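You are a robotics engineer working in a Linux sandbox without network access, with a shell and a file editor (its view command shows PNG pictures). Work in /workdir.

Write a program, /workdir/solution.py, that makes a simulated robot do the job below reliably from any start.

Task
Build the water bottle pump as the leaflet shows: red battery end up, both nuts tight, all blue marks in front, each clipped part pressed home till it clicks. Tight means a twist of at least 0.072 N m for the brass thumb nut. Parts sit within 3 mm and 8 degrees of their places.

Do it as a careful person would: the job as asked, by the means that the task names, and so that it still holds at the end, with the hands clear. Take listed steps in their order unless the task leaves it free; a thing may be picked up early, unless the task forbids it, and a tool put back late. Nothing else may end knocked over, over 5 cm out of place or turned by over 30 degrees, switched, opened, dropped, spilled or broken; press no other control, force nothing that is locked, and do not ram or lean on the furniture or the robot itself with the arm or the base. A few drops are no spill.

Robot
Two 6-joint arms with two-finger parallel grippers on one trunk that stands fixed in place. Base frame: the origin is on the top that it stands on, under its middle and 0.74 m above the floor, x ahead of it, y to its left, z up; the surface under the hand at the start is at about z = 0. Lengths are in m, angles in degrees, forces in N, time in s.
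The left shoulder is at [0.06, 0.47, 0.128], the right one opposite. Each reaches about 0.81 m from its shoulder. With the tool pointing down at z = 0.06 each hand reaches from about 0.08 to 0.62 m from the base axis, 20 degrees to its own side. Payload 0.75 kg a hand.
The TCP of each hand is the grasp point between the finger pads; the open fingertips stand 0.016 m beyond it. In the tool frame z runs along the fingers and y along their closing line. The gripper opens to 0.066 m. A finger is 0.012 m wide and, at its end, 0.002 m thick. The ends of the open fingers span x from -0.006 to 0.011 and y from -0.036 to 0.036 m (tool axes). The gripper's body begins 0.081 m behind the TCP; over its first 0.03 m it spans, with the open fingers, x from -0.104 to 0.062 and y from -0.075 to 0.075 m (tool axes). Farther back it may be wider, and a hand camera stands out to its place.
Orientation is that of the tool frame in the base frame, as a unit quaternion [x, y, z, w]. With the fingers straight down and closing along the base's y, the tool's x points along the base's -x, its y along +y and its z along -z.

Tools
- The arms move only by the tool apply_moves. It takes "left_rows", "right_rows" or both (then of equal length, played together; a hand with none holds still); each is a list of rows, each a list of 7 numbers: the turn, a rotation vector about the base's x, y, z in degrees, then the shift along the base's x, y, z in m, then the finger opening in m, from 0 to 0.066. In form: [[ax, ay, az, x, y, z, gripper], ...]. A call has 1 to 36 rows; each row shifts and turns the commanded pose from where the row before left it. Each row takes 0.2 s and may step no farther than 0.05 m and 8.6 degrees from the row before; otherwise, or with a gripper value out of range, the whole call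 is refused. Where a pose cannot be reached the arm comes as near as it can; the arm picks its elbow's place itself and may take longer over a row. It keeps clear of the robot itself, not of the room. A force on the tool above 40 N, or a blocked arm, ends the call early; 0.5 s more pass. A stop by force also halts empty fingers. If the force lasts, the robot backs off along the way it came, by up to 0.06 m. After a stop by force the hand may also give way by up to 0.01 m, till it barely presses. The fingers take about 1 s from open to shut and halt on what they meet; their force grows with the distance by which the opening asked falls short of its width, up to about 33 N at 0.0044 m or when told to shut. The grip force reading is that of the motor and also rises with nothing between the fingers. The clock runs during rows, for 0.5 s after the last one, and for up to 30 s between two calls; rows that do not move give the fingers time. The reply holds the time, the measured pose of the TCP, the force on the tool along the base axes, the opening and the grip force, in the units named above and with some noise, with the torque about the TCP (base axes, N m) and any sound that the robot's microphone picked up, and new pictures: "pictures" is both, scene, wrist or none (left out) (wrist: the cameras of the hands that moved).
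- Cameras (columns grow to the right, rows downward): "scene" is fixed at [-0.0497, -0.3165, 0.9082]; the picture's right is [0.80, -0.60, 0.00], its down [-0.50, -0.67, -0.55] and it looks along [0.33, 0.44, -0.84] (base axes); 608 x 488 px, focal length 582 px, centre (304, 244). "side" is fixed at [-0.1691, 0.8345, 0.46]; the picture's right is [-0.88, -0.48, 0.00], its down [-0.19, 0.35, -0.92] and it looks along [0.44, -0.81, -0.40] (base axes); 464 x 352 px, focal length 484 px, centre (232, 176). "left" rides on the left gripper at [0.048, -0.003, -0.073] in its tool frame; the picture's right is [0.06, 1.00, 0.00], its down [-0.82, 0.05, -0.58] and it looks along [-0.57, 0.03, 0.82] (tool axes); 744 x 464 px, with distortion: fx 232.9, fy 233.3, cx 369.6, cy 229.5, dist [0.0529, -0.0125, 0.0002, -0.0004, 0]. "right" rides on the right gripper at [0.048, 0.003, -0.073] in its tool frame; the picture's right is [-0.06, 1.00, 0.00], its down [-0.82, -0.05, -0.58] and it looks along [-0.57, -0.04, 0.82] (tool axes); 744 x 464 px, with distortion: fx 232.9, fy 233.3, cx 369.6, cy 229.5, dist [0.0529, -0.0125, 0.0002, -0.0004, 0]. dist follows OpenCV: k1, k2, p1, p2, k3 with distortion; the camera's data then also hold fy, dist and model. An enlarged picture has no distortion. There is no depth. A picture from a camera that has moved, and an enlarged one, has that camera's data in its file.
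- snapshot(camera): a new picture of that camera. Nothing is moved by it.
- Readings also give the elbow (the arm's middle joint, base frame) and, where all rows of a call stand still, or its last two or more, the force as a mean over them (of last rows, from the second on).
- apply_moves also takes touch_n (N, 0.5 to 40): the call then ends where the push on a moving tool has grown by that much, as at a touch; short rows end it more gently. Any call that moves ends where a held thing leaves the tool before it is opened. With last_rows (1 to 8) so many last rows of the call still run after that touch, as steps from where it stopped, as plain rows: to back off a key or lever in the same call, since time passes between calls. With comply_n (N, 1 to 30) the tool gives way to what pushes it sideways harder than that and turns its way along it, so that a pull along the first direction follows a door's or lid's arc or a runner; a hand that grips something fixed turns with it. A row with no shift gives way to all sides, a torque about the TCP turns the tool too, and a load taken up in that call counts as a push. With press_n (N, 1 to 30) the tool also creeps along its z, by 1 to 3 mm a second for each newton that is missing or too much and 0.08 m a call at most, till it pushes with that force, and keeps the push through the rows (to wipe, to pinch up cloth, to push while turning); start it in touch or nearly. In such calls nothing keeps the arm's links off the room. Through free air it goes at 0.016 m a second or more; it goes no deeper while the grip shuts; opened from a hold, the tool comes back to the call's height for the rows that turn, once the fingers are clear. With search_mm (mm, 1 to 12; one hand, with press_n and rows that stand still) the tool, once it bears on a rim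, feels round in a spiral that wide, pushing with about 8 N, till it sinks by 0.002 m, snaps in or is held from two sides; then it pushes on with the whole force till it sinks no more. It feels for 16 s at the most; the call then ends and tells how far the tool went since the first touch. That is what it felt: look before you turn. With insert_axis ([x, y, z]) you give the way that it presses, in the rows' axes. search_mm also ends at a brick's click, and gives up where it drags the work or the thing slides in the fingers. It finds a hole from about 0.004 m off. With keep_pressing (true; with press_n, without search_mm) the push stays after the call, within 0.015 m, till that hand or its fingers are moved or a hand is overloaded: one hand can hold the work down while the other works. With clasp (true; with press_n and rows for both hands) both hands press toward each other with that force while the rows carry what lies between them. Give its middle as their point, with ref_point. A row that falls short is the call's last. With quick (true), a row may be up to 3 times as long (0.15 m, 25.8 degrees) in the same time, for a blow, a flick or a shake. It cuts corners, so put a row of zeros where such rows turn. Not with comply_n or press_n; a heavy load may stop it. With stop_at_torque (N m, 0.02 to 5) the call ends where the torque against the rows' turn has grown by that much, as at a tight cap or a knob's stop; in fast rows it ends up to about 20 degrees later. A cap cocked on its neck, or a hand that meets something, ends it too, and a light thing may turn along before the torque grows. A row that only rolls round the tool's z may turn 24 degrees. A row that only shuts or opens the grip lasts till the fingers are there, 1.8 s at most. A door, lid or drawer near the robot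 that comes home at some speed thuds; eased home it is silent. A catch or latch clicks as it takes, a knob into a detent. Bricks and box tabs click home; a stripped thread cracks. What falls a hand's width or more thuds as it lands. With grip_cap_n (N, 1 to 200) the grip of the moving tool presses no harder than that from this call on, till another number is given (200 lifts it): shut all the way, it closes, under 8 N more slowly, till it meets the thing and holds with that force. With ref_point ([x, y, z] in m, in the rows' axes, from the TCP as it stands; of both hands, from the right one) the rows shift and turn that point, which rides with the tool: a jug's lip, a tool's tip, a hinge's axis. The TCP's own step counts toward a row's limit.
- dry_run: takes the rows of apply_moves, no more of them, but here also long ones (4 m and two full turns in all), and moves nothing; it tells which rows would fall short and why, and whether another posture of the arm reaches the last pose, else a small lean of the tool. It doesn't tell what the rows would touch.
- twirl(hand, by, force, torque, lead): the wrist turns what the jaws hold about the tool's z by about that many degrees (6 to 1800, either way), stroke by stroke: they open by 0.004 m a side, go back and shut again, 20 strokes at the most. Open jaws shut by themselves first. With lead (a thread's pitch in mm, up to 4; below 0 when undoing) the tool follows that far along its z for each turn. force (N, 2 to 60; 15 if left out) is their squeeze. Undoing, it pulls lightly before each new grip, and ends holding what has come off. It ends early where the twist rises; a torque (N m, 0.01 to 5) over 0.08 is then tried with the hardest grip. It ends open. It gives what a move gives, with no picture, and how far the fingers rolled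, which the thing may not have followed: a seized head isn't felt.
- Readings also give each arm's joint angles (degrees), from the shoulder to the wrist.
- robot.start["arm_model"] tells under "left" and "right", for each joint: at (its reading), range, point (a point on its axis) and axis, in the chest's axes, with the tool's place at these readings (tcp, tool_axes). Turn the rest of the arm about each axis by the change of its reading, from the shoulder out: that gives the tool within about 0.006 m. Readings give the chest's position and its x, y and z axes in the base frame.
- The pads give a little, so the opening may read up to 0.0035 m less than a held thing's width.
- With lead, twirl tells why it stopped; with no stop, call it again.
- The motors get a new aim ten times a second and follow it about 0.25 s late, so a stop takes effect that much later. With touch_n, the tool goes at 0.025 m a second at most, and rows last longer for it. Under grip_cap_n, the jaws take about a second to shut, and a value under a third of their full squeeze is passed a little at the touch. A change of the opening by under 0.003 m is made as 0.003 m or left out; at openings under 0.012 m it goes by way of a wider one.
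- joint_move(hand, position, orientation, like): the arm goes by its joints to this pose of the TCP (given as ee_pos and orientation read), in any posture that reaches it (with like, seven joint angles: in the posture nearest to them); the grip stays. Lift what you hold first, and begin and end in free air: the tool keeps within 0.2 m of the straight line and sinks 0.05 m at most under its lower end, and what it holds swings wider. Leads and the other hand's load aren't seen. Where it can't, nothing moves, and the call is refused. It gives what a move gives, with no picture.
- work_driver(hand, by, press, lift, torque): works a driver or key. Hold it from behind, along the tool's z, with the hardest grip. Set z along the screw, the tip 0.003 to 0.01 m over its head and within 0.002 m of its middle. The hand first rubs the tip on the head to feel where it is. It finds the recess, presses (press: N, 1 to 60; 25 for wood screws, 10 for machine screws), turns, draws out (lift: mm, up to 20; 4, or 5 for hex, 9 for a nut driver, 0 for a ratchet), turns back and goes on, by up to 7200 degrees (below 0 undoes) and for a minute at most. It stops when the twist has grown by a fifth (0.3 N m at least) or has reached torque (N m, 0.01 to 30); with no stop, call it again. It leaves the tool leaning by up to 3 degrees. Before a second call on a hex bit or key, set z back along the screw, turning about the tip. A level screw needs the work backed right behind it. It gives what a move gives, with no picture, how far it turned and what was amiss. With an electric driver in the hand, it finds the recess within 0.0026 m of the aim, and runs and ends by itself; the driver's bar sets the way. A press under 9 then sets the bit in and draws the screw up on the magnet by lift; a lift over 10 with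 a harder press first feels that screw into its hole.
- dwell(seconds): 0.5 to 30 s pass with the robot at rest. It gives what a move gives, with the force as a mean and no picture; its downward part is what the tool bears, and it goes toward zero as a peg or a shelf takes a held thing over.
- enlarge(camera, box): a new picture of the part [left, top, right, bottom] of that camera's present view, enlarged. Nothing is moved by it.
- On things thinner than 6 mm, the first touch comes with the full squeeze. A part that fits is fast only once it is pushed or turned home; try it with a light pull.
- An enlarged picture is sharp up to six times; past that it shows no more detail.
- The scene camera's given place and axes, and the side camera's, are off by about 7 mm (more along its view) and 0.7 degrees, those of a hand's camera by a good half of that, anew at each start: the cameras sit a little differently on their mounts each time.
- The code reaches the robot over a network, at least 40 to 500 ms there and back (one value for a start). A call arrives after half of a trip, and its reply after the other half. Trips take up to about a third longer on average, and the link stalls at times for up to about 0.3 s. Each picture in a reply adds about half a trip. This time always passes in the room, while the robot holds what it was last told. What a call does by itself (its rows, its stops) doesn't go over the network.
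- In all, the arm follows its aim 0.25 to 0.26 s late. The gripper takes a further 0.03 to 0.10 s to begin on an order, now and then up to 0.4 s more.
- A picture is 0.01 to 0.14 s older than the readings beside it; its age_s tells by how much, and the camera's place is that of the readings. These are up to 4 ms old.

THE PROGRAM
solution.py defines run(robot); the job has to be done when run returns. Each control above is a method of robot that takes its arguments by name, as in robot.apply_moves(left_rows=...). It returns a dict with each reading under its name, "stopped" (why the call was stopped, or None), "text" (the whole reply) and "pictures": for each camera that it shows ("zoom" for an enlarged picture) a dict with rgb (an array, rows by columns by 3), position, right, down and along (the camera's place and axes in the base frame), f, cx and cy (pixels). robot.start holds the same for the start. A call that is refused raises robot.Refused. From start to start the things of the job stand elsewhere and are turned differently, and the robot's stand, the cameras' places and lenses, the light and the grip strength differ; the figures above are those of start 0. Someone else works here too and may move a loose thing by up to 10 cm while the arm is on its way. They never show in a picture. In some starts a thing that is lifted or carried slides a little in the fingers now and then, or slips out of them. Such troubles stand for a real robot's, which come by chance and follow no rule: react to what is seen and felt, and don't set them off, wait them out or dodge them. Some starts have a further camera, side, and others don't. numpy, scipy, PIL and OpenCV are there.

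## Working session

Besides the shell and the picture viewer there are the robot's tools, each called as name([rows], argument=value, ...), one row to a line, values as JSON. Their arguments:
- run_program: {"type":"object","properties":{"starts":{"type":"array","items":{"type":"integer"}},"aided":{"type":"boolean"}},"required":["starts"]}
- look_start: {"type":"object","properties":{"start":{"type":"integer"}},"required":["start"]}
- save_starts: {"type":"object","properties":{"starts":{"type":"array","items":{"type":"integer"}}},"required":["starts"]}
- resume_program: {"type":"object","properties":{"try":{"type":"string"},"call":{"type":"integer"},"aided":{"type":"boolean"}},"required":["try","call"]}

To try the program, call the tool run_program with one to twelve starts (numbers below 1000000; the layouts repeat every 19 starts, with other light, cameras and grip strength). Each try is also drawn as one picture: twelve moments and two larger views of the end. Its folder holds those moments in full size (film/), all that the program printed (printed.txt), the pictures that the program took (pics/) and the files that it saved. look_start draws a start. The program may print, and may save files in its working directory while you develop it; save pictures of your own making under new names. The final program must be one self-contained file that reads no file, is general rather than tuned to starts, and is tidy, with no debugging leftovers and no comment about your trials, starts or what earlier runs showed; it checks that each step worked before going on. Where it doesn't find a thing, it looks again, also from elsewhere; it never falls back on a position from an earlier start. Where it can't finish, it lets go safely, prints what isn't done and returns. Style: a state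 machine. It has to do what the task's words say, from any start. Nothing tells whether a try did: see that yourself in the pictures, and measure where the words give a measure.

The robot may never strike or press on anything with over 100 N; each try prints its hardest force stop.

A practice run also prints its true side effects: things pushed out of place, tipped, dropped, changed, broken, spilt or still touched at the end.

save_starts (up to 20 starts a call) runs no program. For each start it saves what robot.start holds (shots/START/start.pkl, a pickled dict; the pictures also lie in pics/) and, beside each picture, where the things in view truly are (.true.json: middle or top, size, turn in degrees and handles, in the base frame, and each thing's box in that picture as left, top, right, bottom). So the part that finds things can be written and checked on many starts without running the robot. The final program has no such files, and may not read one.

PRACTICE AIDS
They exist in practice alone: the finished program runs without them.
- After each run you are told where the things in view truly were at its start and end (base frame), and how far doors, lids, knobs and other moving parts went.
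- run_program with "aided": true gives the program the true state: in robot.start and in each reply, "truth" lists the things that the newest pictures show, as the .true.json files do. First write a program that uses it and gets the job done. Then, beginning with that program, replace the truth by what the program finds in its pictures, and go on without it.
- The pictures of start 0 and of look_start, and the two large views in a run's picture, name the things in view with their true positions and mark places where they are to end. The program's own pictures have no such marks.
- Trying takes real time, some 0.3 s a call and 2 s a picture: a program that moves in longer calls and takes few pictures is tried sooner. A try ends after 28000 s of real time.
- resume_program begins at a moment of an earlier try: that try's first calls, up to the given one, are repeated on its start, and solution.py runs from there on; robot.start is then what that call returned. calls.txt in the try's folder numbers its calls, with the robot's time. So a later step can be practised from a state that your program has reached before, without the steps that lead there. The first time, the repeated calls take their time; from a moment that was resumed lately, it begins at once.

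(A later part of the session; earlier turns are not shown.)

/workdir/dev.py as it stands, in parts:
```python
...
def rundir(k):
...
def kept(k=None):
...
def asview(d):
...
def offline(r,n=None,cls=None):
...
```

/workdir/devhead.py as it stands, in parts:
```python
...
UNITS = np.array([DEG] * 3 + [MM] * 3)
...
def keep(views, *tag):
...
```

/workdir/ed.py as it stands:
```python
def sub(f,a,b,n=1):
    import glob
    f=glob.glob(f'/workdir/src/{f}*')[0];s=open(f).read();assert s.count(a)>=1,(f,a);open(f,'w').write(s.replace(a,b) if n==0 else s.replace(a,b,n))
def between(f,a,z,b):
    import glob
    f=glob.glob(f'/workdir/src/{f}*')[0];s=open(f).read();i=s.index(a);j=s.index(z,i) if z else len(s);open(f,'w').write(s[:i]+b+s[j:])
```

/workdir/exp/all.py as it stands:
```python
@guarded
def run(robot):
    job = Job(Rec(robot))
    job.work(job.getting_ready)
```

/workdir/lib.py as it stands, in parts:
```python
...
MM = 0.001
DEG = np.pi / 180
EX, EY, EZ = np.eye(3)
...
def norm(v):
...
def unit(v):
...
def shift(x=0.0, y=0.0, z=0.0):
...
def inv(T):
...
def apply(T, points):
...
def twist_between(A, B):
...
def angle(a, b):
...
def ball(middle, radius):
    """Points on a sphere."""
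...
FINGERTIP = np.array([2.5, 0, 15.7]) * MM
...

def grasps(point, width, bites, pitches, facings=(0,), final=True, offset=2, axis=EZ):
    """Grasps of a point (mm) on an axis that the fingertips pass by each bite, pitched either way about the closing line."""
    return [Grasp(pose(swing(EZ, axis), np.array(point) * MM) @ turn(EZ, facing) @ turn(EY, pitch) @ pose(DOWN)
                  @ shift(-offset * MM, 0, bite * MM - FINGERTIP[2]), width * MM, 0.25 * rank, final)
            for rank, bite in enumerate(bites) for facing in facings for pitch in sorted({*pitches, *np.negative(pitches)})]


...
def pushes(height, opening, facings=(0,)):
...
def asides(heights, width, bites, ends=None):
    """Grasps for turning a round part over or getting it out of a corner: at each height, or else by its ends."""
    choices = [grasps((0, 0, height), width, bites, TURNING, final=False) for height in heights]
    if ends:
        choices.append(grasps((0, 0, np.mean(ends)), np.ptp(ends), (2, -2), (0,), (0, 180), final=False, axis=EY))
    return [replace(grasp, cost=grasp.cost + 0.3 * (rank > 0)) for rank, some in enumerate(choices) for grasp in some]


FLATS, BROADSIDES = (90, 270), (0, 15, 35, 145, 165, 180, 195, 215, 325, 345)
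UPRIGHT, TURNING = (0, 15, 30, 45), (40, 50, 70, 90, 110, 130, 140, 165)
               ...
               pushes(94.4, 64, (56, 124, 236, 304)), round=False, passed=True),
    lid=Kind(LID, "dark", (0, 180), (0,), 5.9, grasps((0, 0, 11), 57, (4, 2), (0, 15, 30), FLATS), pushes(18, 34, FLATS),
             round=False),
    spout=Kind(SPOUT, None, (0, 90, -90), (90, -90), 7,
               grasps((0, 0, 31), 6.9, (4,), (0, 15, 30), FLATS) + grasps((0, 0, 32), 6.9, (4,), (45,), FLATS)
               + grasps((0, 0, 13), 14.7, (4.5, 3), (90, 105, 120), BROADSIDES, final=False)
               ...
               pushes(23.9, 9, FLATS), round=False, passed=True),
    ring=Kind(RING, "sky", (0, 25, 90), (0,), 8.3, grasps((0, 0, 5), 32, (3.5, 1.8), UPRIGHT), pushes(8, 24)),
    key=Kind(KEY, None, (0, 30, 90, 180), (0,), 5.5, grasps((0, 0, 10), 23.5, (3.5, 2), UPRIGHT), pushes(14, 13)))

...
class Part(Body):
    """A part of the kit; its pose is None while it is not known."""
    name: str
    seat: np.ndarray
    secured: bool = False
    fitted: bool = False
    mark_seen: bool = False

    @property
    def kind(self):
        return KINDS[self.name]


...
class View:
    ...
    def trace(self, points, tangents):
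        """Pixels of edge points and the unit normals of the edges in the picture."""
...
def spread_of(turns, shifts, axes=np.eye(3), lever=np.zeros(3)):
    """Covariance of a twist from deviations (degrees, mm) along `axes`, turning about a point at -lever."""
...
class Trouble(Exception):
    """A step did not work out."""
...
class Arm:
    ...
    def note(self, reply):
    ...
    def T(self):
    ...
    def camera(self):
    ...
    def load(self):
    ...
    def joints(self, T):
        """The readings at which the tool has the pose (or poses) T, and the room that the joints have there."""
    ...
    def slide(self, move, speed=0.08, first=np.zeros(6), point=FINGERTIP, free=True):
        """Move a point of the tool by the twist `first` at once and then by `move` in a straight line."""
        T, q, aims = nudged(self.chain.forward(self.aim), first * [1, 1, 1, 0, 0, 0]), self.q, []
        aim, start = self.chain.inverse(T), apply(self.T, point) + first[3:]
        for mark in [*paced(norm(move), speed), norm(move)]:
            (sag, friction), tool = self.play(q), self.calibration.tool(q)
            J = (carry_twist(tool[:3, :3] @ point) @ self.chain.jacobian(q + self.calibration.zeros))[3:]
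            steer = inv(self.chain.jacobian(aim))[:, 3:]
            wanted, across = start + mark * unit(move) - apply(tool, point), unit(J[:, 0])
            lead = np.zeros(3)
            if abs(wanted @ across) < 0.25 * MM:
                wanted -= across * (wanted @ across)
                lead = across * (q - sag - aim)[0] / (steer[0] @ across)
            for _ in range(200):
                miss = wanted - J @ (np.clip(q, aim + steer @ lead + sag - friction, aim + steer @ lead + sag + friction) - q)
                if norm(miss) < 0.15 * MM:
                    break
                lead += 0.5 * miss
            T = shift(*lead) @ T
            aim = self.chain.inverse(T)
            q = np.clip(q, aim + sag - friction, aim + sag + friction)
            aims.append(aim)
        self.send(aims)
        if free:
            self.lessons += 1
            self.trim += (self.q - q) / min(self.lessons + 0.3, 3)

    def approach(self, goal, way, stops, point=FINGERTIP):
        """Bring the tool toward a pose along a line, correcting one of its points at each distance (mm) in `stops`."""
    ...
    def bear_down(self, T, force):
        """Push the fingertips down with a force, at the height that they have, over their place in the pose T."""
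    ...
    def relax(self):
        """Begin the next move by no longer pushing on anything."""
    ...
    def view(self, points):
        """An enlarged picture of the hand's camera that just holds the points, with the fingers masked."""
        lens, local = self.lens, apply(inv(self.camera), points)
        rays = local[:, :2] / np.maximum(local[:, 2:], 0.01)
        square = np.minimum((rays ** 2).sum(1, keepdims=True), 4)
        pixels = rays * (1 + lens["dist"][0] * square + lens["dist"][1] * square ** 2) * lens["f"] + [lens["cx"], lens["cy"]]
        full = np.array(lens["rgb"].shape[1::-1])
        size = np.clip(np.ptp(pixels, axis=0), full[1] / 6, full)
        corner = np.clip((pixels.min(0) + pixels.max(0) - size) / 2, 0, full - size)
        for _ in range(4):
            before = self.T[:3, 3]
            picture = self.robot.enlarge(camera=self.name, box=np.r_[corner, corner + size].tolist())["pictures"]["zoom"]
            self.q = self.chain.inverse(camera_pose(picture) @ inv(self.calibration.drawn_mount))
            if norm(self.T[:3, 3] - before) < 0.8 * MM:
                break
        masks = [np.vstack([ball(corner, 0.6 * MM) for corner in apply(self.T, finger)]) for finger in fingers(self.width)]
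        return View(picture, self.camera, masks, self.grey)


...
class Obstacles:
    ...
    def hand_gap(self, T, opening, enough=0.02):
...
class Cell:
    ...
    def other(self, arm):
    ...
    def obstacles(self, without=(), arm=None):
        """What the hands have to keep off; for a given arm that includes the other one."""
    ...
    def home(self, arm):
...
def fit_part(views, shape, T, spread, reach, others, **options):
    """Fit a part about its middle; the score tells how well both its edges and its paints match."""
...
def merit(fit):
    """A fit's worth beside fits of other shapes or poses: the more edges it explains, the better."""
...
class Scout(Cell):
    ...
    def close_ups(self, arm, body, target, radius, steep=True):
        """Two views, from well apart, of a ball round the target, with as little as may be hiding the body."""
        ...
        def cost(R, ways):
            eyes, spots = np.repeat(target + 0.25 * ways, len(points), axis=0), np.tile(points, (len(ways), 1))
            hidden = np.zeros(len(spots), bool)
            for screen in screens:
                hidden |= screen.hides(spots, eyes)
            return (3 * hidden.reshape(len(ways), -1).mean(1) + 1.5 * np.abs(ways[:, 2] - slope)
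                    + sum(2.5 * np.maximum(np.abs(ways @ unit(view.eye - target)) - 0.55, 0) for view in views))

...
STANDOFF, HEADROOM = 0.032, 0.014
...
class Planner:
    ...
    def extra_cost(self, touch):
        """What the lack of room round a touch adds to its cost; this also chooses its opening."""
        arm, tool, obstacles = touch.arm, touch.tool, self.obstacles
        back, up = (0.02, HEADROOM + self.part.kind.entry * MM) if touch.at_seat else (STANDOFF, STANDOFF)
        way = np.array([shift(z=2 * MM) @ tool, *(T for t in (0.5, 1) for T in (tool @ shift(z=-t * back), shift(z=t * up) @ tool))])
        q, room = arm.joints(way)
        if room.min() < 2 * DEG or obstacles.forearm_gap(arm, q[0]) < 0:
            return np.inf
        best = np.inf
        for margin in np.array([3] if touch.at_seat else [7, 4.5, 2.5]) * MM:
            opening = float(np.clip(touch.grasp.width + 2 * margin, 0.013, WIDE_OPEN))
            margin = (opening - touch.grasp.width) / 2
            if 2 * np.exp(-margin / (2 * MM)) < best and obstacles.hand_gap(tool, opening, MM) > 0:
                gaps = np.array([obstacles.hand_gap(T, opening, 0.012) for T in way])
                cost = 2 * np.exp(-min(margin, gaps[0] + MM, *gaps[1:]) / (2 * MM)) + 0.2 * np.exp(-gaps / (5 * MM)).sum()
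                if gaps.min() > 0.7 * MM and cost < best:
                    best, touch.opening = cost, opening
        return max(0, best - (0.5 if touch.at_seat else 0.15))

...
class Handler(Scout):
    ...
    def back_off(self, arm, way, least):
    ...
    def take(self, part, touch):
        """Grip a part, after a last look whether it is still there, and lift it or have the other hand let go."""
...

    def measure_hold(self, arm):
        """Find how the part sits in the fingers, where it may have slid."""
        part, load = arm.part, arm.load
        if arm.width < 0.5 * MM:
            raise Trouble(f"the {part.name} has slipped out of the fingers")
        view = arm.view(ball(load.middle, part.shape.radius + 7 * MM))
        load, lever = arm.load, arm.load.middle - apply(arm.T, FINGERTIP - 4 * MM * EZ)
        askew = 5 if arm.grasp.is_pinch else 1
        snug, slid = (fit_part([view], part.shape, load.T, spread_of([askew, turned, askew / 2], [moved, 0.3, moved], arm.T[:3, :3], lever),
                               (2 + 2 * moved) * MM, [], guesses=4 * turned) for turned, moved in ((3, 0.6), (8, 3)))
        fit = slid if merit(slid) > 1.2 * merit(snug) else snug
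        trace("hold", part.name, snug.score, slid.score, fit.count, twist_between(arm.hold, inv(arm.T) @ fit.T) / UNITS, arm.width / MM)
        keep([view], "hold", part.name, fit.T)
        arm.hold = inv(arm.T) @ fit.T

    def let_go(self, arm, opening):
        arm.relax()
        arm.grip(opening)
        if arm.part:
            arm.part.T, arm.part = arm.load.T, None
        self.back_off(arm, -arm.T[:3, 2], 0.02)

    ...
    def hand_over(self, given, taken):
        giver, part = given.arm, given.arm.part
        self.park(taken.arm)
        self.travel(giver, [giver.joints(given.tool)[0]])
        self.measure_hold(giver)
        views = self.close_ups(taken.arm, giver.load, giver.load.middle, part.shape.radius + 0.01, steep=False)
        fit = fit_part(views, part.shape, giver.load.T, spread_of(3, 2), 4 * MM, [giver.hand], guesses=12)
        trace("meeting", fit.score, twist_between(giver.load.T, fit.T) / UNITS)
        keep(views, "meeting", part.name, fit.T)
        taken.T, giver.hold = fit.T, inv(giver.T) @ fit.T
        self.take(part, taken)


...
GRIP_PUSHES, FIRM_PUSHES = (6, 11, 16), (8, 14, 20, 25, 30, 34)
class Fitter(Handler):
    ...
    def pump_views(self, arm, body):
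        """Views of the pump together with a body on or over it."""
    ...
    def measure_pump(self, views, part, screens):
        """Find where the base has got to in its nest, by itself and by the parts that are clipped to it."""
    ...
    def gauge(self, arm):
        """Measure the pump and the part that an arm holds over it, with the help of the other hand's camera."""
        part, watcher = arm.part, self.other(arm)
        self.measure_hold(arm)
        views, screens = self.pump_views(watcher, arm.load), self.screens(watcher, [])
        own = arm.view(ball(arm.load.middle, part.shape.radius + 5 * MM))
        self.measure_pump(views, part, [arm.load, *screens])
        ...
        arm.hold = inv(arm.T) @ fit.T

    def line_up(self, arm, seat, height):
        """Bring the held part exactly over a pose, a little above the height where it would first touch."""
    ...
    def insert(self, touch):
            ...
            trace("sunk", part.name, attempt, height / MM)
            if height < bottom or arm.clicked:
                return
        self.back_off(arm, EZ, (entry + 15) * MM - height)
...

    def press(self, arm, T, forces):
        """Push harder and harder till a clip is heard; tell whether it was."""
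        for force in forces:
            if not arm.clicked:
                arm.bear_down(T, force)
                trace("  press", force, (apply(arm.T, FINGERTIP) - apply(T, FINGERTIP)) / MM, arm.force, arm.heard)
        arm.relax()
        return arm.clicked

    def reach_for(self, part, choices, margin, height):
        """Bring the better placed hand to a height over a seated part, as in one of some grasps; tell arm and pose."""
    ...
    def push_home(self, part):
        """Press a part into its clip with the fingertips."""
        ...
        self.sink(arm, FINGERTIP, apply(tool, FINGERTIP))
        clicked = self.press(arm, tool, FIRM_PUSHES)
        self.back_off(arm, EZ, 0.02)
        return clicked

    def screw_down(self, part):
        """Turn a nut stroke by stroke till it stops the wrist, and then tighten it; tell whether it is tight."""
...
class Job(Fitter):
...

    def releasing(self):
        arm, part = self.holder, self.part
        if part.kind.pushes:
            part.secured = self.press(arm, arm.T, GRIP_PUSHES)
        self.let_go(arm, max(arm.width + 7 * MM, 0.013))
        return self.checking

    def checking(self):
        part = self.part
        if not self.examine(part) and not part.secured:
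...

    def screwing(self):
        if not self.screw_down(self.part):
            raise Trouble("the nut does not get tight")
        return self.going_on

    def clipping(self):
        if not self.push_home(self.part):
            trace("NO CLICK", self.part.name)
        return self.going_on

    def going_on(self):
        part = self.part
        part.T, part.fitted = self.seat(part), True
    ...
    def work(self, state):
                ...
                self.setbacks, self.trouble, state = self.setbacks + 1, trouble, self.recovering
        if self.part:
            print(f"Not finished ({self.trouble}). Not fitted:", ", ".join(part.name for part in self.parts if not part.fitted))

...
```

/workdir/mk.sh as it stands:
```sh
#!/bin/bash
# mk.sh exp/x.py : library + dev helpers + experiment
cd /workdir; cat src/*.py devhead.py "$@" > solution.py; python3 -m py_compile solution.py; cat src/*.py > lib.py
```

```bash
cd /workdir && export OMP_NUM_THREADS=1 OPENBLAS_NUM_THREADS=1 && cp -r src src_ctx7a && python3 - <<'EOF'
from ed import *
between('i_','    def measure_hold','    def let_go','''    def measure_hold(self, arm, views=()):
        """Find how the part sits in the fingers, where it may have slid; views of the other hand have the last word."""
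        part = arm.part
        if arm.width < 0.5 * MM:
            raise Trouble(f"the {part.name} has slipped out of the fingers")
        own = arm.view(ball(arm.load.middle, part.shape.radius + 7 * MM))
        askew, lever = 5 if arm.grasp.is_pinch else 1, arm.load.middle - apply(arm.T, FINGERTIP - 4 * MM * EZ)
        snug, slid = (spread_of([askew, turned, askew / 2], [moved, 0.3, moved], arm.T[:3, :3], lever)
                      for turned, moved in ((3, 0.6), (8, 3)))
        fits = [fit_part([own], part.shape, arm.load.T, snug, 3 * MM, [], guesses=12),
                fit_part([own], part.shape, arm.load.T, slid, 8 * MM, [], guesses=32)]
        if views:
            screens, apart = self.screens(self.other(arm), []), spread_of(2, 1.3)
            fits = [fit_part(views, part.shape, fit.T, apart, 3 * MM, screens, guesses=8) for fit in fits]
            fits.append(fit_part(views, part.shape, arm.load.T, slid + apart, 9 * MM, screens, guesses=32))
        fit = max(fits, key=lambda fit: merit(fit) * (1 + (fit is fits[0]) * (0.06 if views else 0.2)))
        trace("gauge" if views else "hold", part.name, np.array([f.score for f in fits]), fit.count, twist_between(arm.hold, inv(arm.T) @ fit.T) / UNITS, arm.width / MM)
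        keep([*views, own], "gauge" if views else "hold", part.name, fit.T)
        arm.hold = inv(arm.T) @ fit.T

''')
between('i_','        self.measure_hold(giver)\n        views',None,'''        self.measure_hold(giver, self.close_ups(taken.arm, giver.load, giver.load.middle, part.shape.radius + 0.012, steep=False))
        taken.T = giver.load.T
        self.take(part, taken)
''')
between('j_','        part, watcher = arm.part, self.other(arm)','    def line_up','''        views = self.pump_views(self.other(arm), arm.load)
        self.measure_hold(arm, views)
        self.measure_pump(views, arm.part, [arm.load, *self.screens(self.other(arm), [])])

''')
sub('j_','''        for _ in range(4):
            arm.approach(goal, -EZ, height''','''        if arm.joints(np.array([goal, shift(z=(height + 9) * MM) @ goal]))[1].min() < 0:
            raise Trouble(f"the {arm.part.name} is held so that its seat is out of reach")
        for _ in range(4):
            arm.approach(goal, -EZ, height''')
sub('j_','''            if height < bottom or arm.clicked:
''','''            fingers_land = height < (entry - 1.5) * MM and self.obstacles([part]).hand_gap(arm.T, arm.width) < 0.3 * MM
            if height < bottom + 1.5 * MM * fingers_land or arm.clicked:
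''')
sub('g_','sum(2.5 * np.maximum(np.abs(ways @ unit(view.eye - target)) - 0.55, 0) for view in views)','sum(2.2 * np.maximum(0.83 - norm(np.cross(ways, unit(view.eye - target))), 0) for view in views)')
sub('e_','''                lead += 0.5 * miss
''','''                lead += 0.5 * miss
                if norm(lead) > 0.1:
                    raise Trouble(f"the {self.name} arm is at the end of its reach")
''')
sub('c_t','grasps((0, 0, 11), 57, (4, 2), (0, 15, 30), FLATS)','grasps((0, 0, 12), 57, (2.5,), (0, 15, 30), FLATS)')
sub('c_t','grasps((0, 0, 5), 32, (3.5, 1.8), UPRIGHT), pushes(8, 24)),','grasps((0, 0, 5), 32, (3, 1.8), UPRIGHT)),')
sub('c_t','23.5, (3.5, 2), UPRIGHT','23.5, (2.5, 1.5), UPRIGHT')
sub('c_t','''grasps((0, 0, 31), 6.9, (4,), (0, 15, 30), FLATS) + grasps((0, 0, 32), 6.9, (4,), (45,), FLATS)''','''grasps((0, 0, 31), 6.9, (4,), (0, 15, 30), (90,)) + grasps((0, 0, 31), 6.9, (4,), (0, 15, 30), (270,), cost=0.3)
               + grasps((0, 0, 32), 6.9, (4,), (45,), FLATS)''')
sub('c_t','offset=2, axis=EZ):','offset=2, axis=EZ, cost=0.0):')
sub('c_t','width * MM, 0.25 * rank, final)','width * MM, cost + 0.25 * rank, final)')
between('c_t','    choices = [grasps((0, 0, height), width','\n\nFLATS','''    choices = [grasp for rank, height in enumerate(heights)
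               for grasp in grasps((0, 0, height), width, bites, TURNING, final=False, cost=0.3 * (rank > 0))]
    if ends:
        choices += grasps((0, 0, np.mean(ends)), np.ptp(ends), (2, -2), (0,), (0, 180), final=False, axis=EY, cost=0.3)
    return choices
''')
sub('h_','''        back, up = (0.02, HEADROOM + self.part.kind.entry * MM) if touch.at_seat else (STANDOFF, STANDOFF)
''','''        back, up = (0.02, HEADROOM + self.part.kind.entry * MM) if touch.at_seat else (STANDOFF, STANDOFF)
        if touch.at_seat and arm.part and touch.grasp is self.grasps[0]:
            tool, up = shift(z=2.5 * MM) @ tool, up - 2.5 * MM
''')
EOF
./mk.sh exp/all.py; python3 - <<'EOF'
from dev import *
import lib
lib.trace=lambda *a:print(*a);lib.keep=lambda *a:None;lib.UNITS=np.array([DEG]*3+[MM]*3)
for run in ('19','23'):
  R=load(run);cks=sorted(int(f.split('_')[-1][:-4]) for f in glob.glob(rundir(run)+'/ck_*'))
  for d in kept(run):
    if d['tag'][0]!='gauge' or d['tag'][1]=='lid' and d['call']>810: continue
    c=offline(run,max(k for k in cks if k<d['call']),lib.Job)
    for a in c.arms:
        a.note(next(r for n,kw,r in R[:d['call']-cks[0]+1][::-1] if 'left_ee_pos' in r))
    arm=c.holder;V=[asview(v) for v in d['views']];arm.view=lambda p:V[2]
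    arm.grasp=arm.grasp or arm.part.kind.grasps[0]
    c.measure_hold(arm,V[:2]);print('   vs old',d['call'],twist_between(d['tag'][2],arm.load.T)/lib.UNITS)
EOF
```

```text
gauge motor [0.5 0.5 0.5] 261 [ 0.37 -0.13  0.37  0.36 -1.51 -0.5 ] 22.4
   vs old 231 [ 0.02  0.04 -0.06 -0.06 -0.03  0.02]
gauge spacer [0.42 0.42 0.51] 270 [-1.22  8.5   0.13  9.58  0.14 -2.7 ] 10.6
   vs old 274 [-7.47  0.66 -0.1  -0.8  -8.12  2.99]
gauge spacer [0.46 0.46 0.49] 297 [ 0.85 -7.84  0.14 -2.47  0.44 -0.11] 10.200000000000001
   vs old 323 [-7.53  0.68 -0.16 -0.2  -2.06  0.27]
gauge circuit [0.59 0.59 0.59] 680 [ 0.14  0.23 -0.22 -0.19  0.64  0.31] 39.300000000000004
   vs old 374 [-0.01  0.01 -0.    0.   -0.05  0.01]
gauge nut [0.6  0.61 0.59] 76 [-0.35 -1.27  0.04 -0.08  0.25  0.83] 13.2
   vs old 414 [-0.42  0.68 -0.04 -0.15 -0.2  -0.01]
gauge shell [0.53 0.53 0.53] 482 [-0.96 -4.43 -0.24 -5.79  0.12  4.35] 56.4
   vs old 689 [-0.09 -0.16  0.25  0.35 -0.28 -0.06]
gauge shell [0.71 0.71 0.71] 477 [-0.34 -0.23 -0.98  0.87  0.45 -0.17] 56.4
   vs old 732 [ 0.   -0.    0.02 -0.    0.02 -0.  ]
gauge lid [0.53 0.53 0.52] 636 [-0.11 -0.04 -0.15  0.41 -1.15 -0.16] 55.800000000000004
   vs old 800 [ 0.02 -0.01 -0.03  0.02  0.04  0.  ]
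gauge spout [0.59 0.29 0.61] 292 [ 0.78  1.02 -0.79  0.89  0.25 -0.31] 5.6
   vs old 1027 [ 1.03 -0.29  0.06  0.16 -1.99  5.18]
gauge ring [0.78 0.78 0.79] 288 [ 0.04  0.16  0.04  0.25  0.22 -0.13] 30.7
   vs old 1069 [-0.04  0.04  0.01 -0.12 -0.26  0.06]
gauge key [0.51 0.5  0.52] 165 [ 0.38 -2.85  0.   -0.69  0.59 -0.06] 21.8
   vs old 1187 [-0.36 -1.45  0.01  0.2  -0.02  0.2 ]
```

```bash
cd /workdir && export OMP_NUM_THREADS=1 OPENBLAS_NUM_THREADS=1 && python3 show.py 19 gauge spacer
```

```text
(no output)
```

View /workdir/v/a.png

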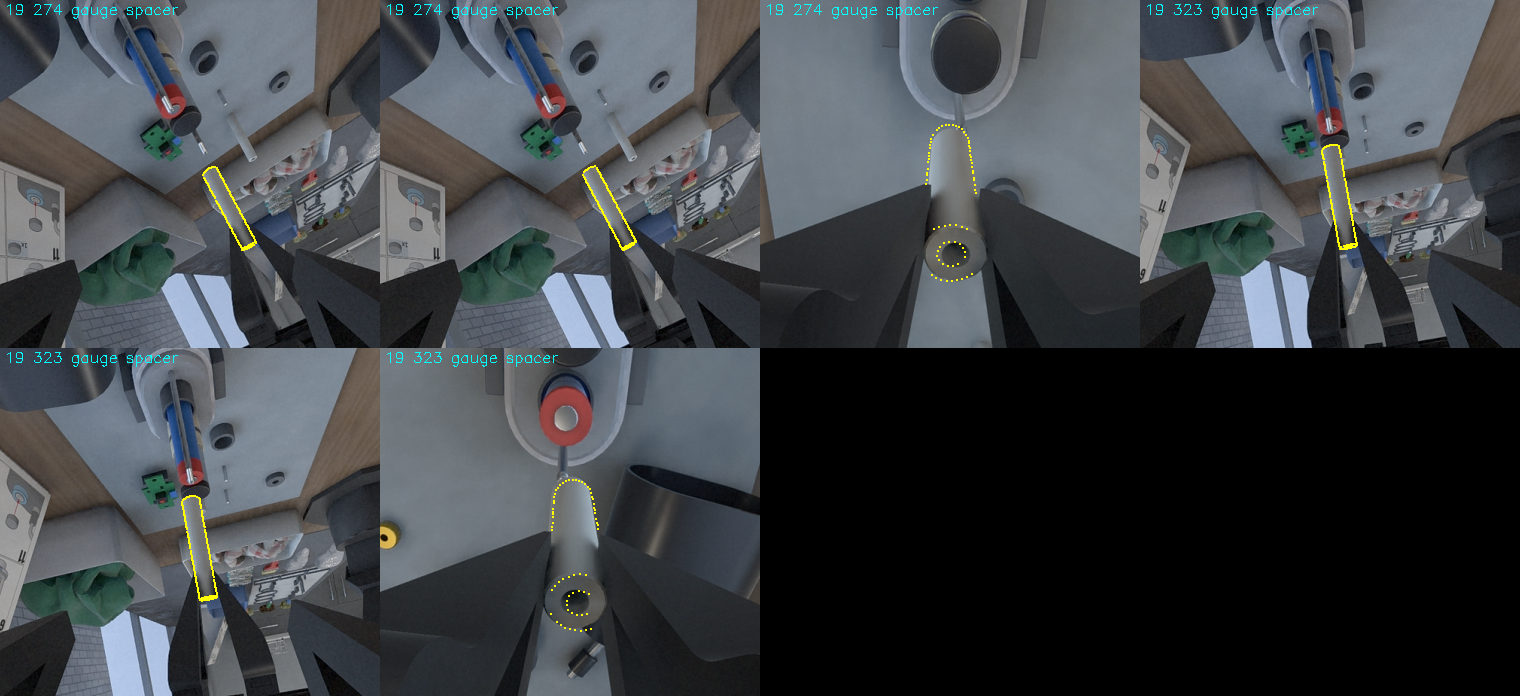

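```bash
cd /workdir && export OMP_NUM_THREADS=1 OPENBLAS_NUM_THREADS=1 && python3 - <<'EOF'
from ed import *
between('i_','        snug, slid = (spread_of','        trace("gauge" if','''        spreads = [spread_of([askew, turned, askew / 2], [moved, 0.3, moved], arm.T[:3, :3], lever) for turned, moved in ((3, 0.6), (8, 3))]
        fits = [fit_part([own], part.shape, arm.load.T, spread, reach * MM, [], guesses=4 * reach) for spread, reach in zip(spreads, (3, 8))]
        merits = np.array([1.2, 1]) * [merit(fit) for fit in fits]
        if views:
            fits = [fit_part(views, part.shape, fit.T, spread_of(1.5, 1.2), 5 * MM, self.screens(self.other(arm), []), guesses=6) for fit in fits]
            merits *= [merit(fit) for fit in fits]
        fit = fits[merits.argmax()]
''')
sub('i_','np.array([f.score for f in fits])','merits / merits[0], fit.score')
EOF
./mk.sh exp/all.py; python3 - <<'EOF'
from dev import *
import lib,time
lib.trace=lambda *a:print(*a);lib.keep=lambda *a:None;lib.UNITS=np.array([DEG]*3+[MM]*3)
class V0:
    def __init__(s,a): s.eye=a.camera[:3,3]
for run in ('19','23'):
  R=load(run);cks=sorted(int(f.split('_')[-1][:-4]) for f in glob.glob(rundir(run)+'/ck_*'))
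  for d in kept(run):
    if d['tag'][0]!='gauge' or d['tag'][1]=='lid' and d['call']>810: continue
    c=offline(run,max(k for k in cks if k<d['call']),lib.Job)
    for a in c.arms:
        a.note(next(r for n,kw,r in R[:d['call']-cks[0]+1][::-1] if 'left_ee_pos' in r))
    arm=c.holder;V=[asview(v) for v in d['views']];arm.view=lambda p:V[2]
    arm.grasp=arm.grasp or arm.part.kind.grasps[0]
    c.measure_hold(arm,V[:2])
    w=c.other(arm);w.q=c.home(w);w.follow=lambda path:setattr(w,'q',path[-1]);w.view=lambda p:V0(w)
    t=time.time();vs=c.pump_views(w,arm.load);e=[v.eye-arm.load.middle for v in vs]
    print('   vs old',d['call'],twist_between(d['tag'][2],arm.load.T)/lib.UNITS,arm.name,round(angle(*e)/DEG),*e,round(time.time()-t,1))
EOF
```

```text
gauge motor [1.   0.83] 0.5028568118645464 261 [ 0.37 -0.11  0.37  0.35 -1.52 -0.5 ] 22.4
   vs old 231 [ 0.    0.04 -0.06 -0.05 -0.03  0.02] left 75 [ 0.11 -0.17  0.07] [-0.14 -0.1   0.12] 0.2
gauge spacer [1.   0.84] 0.4225397226618642 274 [-0.49  0.92  0.01  1.4  -0.71 -0.12] 10.6
   vs old 274 [ 0.12 -0.    0.02 -0.01 -0.07  0.04] left 34 [-0.03 -0.26  0.07] [ 0.13 -0.22  0.07] 0.1
gauge spacer [1.   0.82] 0.4631871498791915 277 [ 0.15 -0.21  0.01 -0.48  0.65  0.2 ] 10.200000000000001
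   vs old 323 [ 0.1  -0.02 -0.04  0.   -0.07  0.04] left 39 [-0.02 -0.22  0.07] [ 0.13 -0.19  0.07] 0.2
gauge circuit [1.   0.83] 0.5874143038659579 680 [ 0.14  0.23 -0.22 -0.18  0.64  0.31] 39.300000000000004
   vs old 374 [-0.01  0.   -0.    0.   -0.04  0.01] left 20 [ 0.02 -0.21  0.05] [-0.03 -0.17  0.1 ] 0.1
gauge nut [1.   0.83] 0.6044758355645674 74 [-0.15 -0.8   0.03 -0.03  0.2   0.79] 13.2
   vs old 414 [-0.22  0.21 -0.05 -0.09 -0.15  0.02] left 55 [-0.13 -0.19  0.05] [ 0.08 -0.23  0.01] 0.7
gauge shell [1.   0.84] 0.5254634051537073 482 [-0.95 -4.47 -0.14 -5.92  0.24  4.38] 56.4
   vs old 689 [-0.04 -0.12  0.16  0.23 -0.15 -0.03] right 61 [-0.14  0.21  0.08] [0.13 0.22 0.08] 0.1
gauge shell [1.   0.83] 0.7127179434564135 477 [-0.33 -0.23 -0.96  0.86  0.45 -0.17] 56.4
   vs old 732 [ 0.    0.    0.   -0.    0.01 -0.  ] left 36 [-0.03 -0.26  0.08] [ 0.14 -0.22  0.08] 0.1
gauge lid [1.   0.83] 0.5251817997430186 637 [-0.11 -0.04 -0.15  0.41 -1.15 -0.16] 55.800000000000004
   vs old 800 [ 0.02 -0.01 -0.03  0.02  0.04 -0.  ] left 30 [-0.02 -0.22  0.06] [ 0.09 -0.22  0.01] 0.2
gauge spout [1.   0.63] 0.5731373473558027 290 [ 0.83  1.87 -0.68  1.15  0.23 -0.36] 5.6
   vs old 1027 [ 1.87 -0.28 -0.08  0.16 -1.72  5.22] left 29 [-0.01 -0.3   0.06] [-0.15 -0.25  0.07] 0.2
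gauge ring [1.   0.83] 0.7827850556805773 288 [ 0.04  0.19  0.04  0.33  0.16 -0.09] 30.7
   vs old 1069 [-0.03  0.01  0.01 -0.08 -0.16  0.04] left 33 [-0.1  -0.19  0.04] [ 0.   -0.24 -0.02] 0.2
gauge key [1.   0.85] 0.5107505797703161 174 [ 1.17 -1.75 -0.01 -0.54  0.48  0.05] 21.8
   vs old 1187 [-0.79 -0.17 -0.02  0.02 -0.08  0.08] left 63 [ 0.14 -0.18  0.03] [-0.1  -0.22 -0.  ] 0.4
```

```bash
cd /workdir && python3 - <<'EOF'
from ed import *
between('k_','    def releasing','    def checking','''    def releasing(self):
        arm, part = self.holder, self.part
        if part.kind.pushes:
            self.press(arm, arm.T, GRIP_PUSHES)
        self.let_go(arm, max(arm.width + 7 * MM, 0.013))
        part.secured = bool(part.kind.pushes) and arm.clicked
        return self.checking

''')
between('k_','    def screwing','    def going_on','''    def screwing(self):
        self.part.secured = self.screw_down(self.part)
        if not self.part.secured:
            raise Trouble("the nut does not get tight")
        return self.going_on

    def clipping(self):
        """A part that stays silent under three firm pushes is left as it sits, and reported."""
        self.part.secured, self.part.pushed = self.push_home(self.part), self.part.pushed + 1
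        return self.going_on if self.part.secured or self.part.pushed == 3 else self.checking

''')
sub('k_','''        if self.part:
            print(''','''        for part in self.parts:
            if part.fitted and part.kind.pushes and not part.secured:
                print(f"The {part.name} was not heard to click.")
        if self.part:
            print(''')
sub('c_t','    secured: bool = False\n','    pushed: int = 0\n    secured: bool = False\n')
between('j_','    def press(','    def reach_for','''    def press(self, arm, T, forces):
        """Push harder and harder till a clip is heard."""
        for force in forces:
            if not arm.clicked:
                arm.bear_down(T, force)
                trace("  press", force, (apply(arm.T, FINGERTIP) - apply(T, FINGERTIP)) / MM, arm.force, arm.heard)
        arm.relax()

''')
sub('j_','''        clicked = self.press(arm, tool, FIRM_PUSHES)
        self.back_off(arm, EZ, 0.02)
        return clicked''','''        self.press(arm, tool, FIRM_PUSHES)
        self.back_off(arm, EZ, 0.02)
        return arm.clicked''')
EOF
./mk.sh exp/all.py; ls runs/023_start3 | grep -v ck_; du -sh runs/023_start3; df -h . | tail -1
```

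```text
calls.txt
film
film.png
log.txt
pics
printed.txt
rec.pkl
solution.py
views.pkl
250M	runs/023_start3
/dev/vda        252G  3.7G   78G   5% /
```

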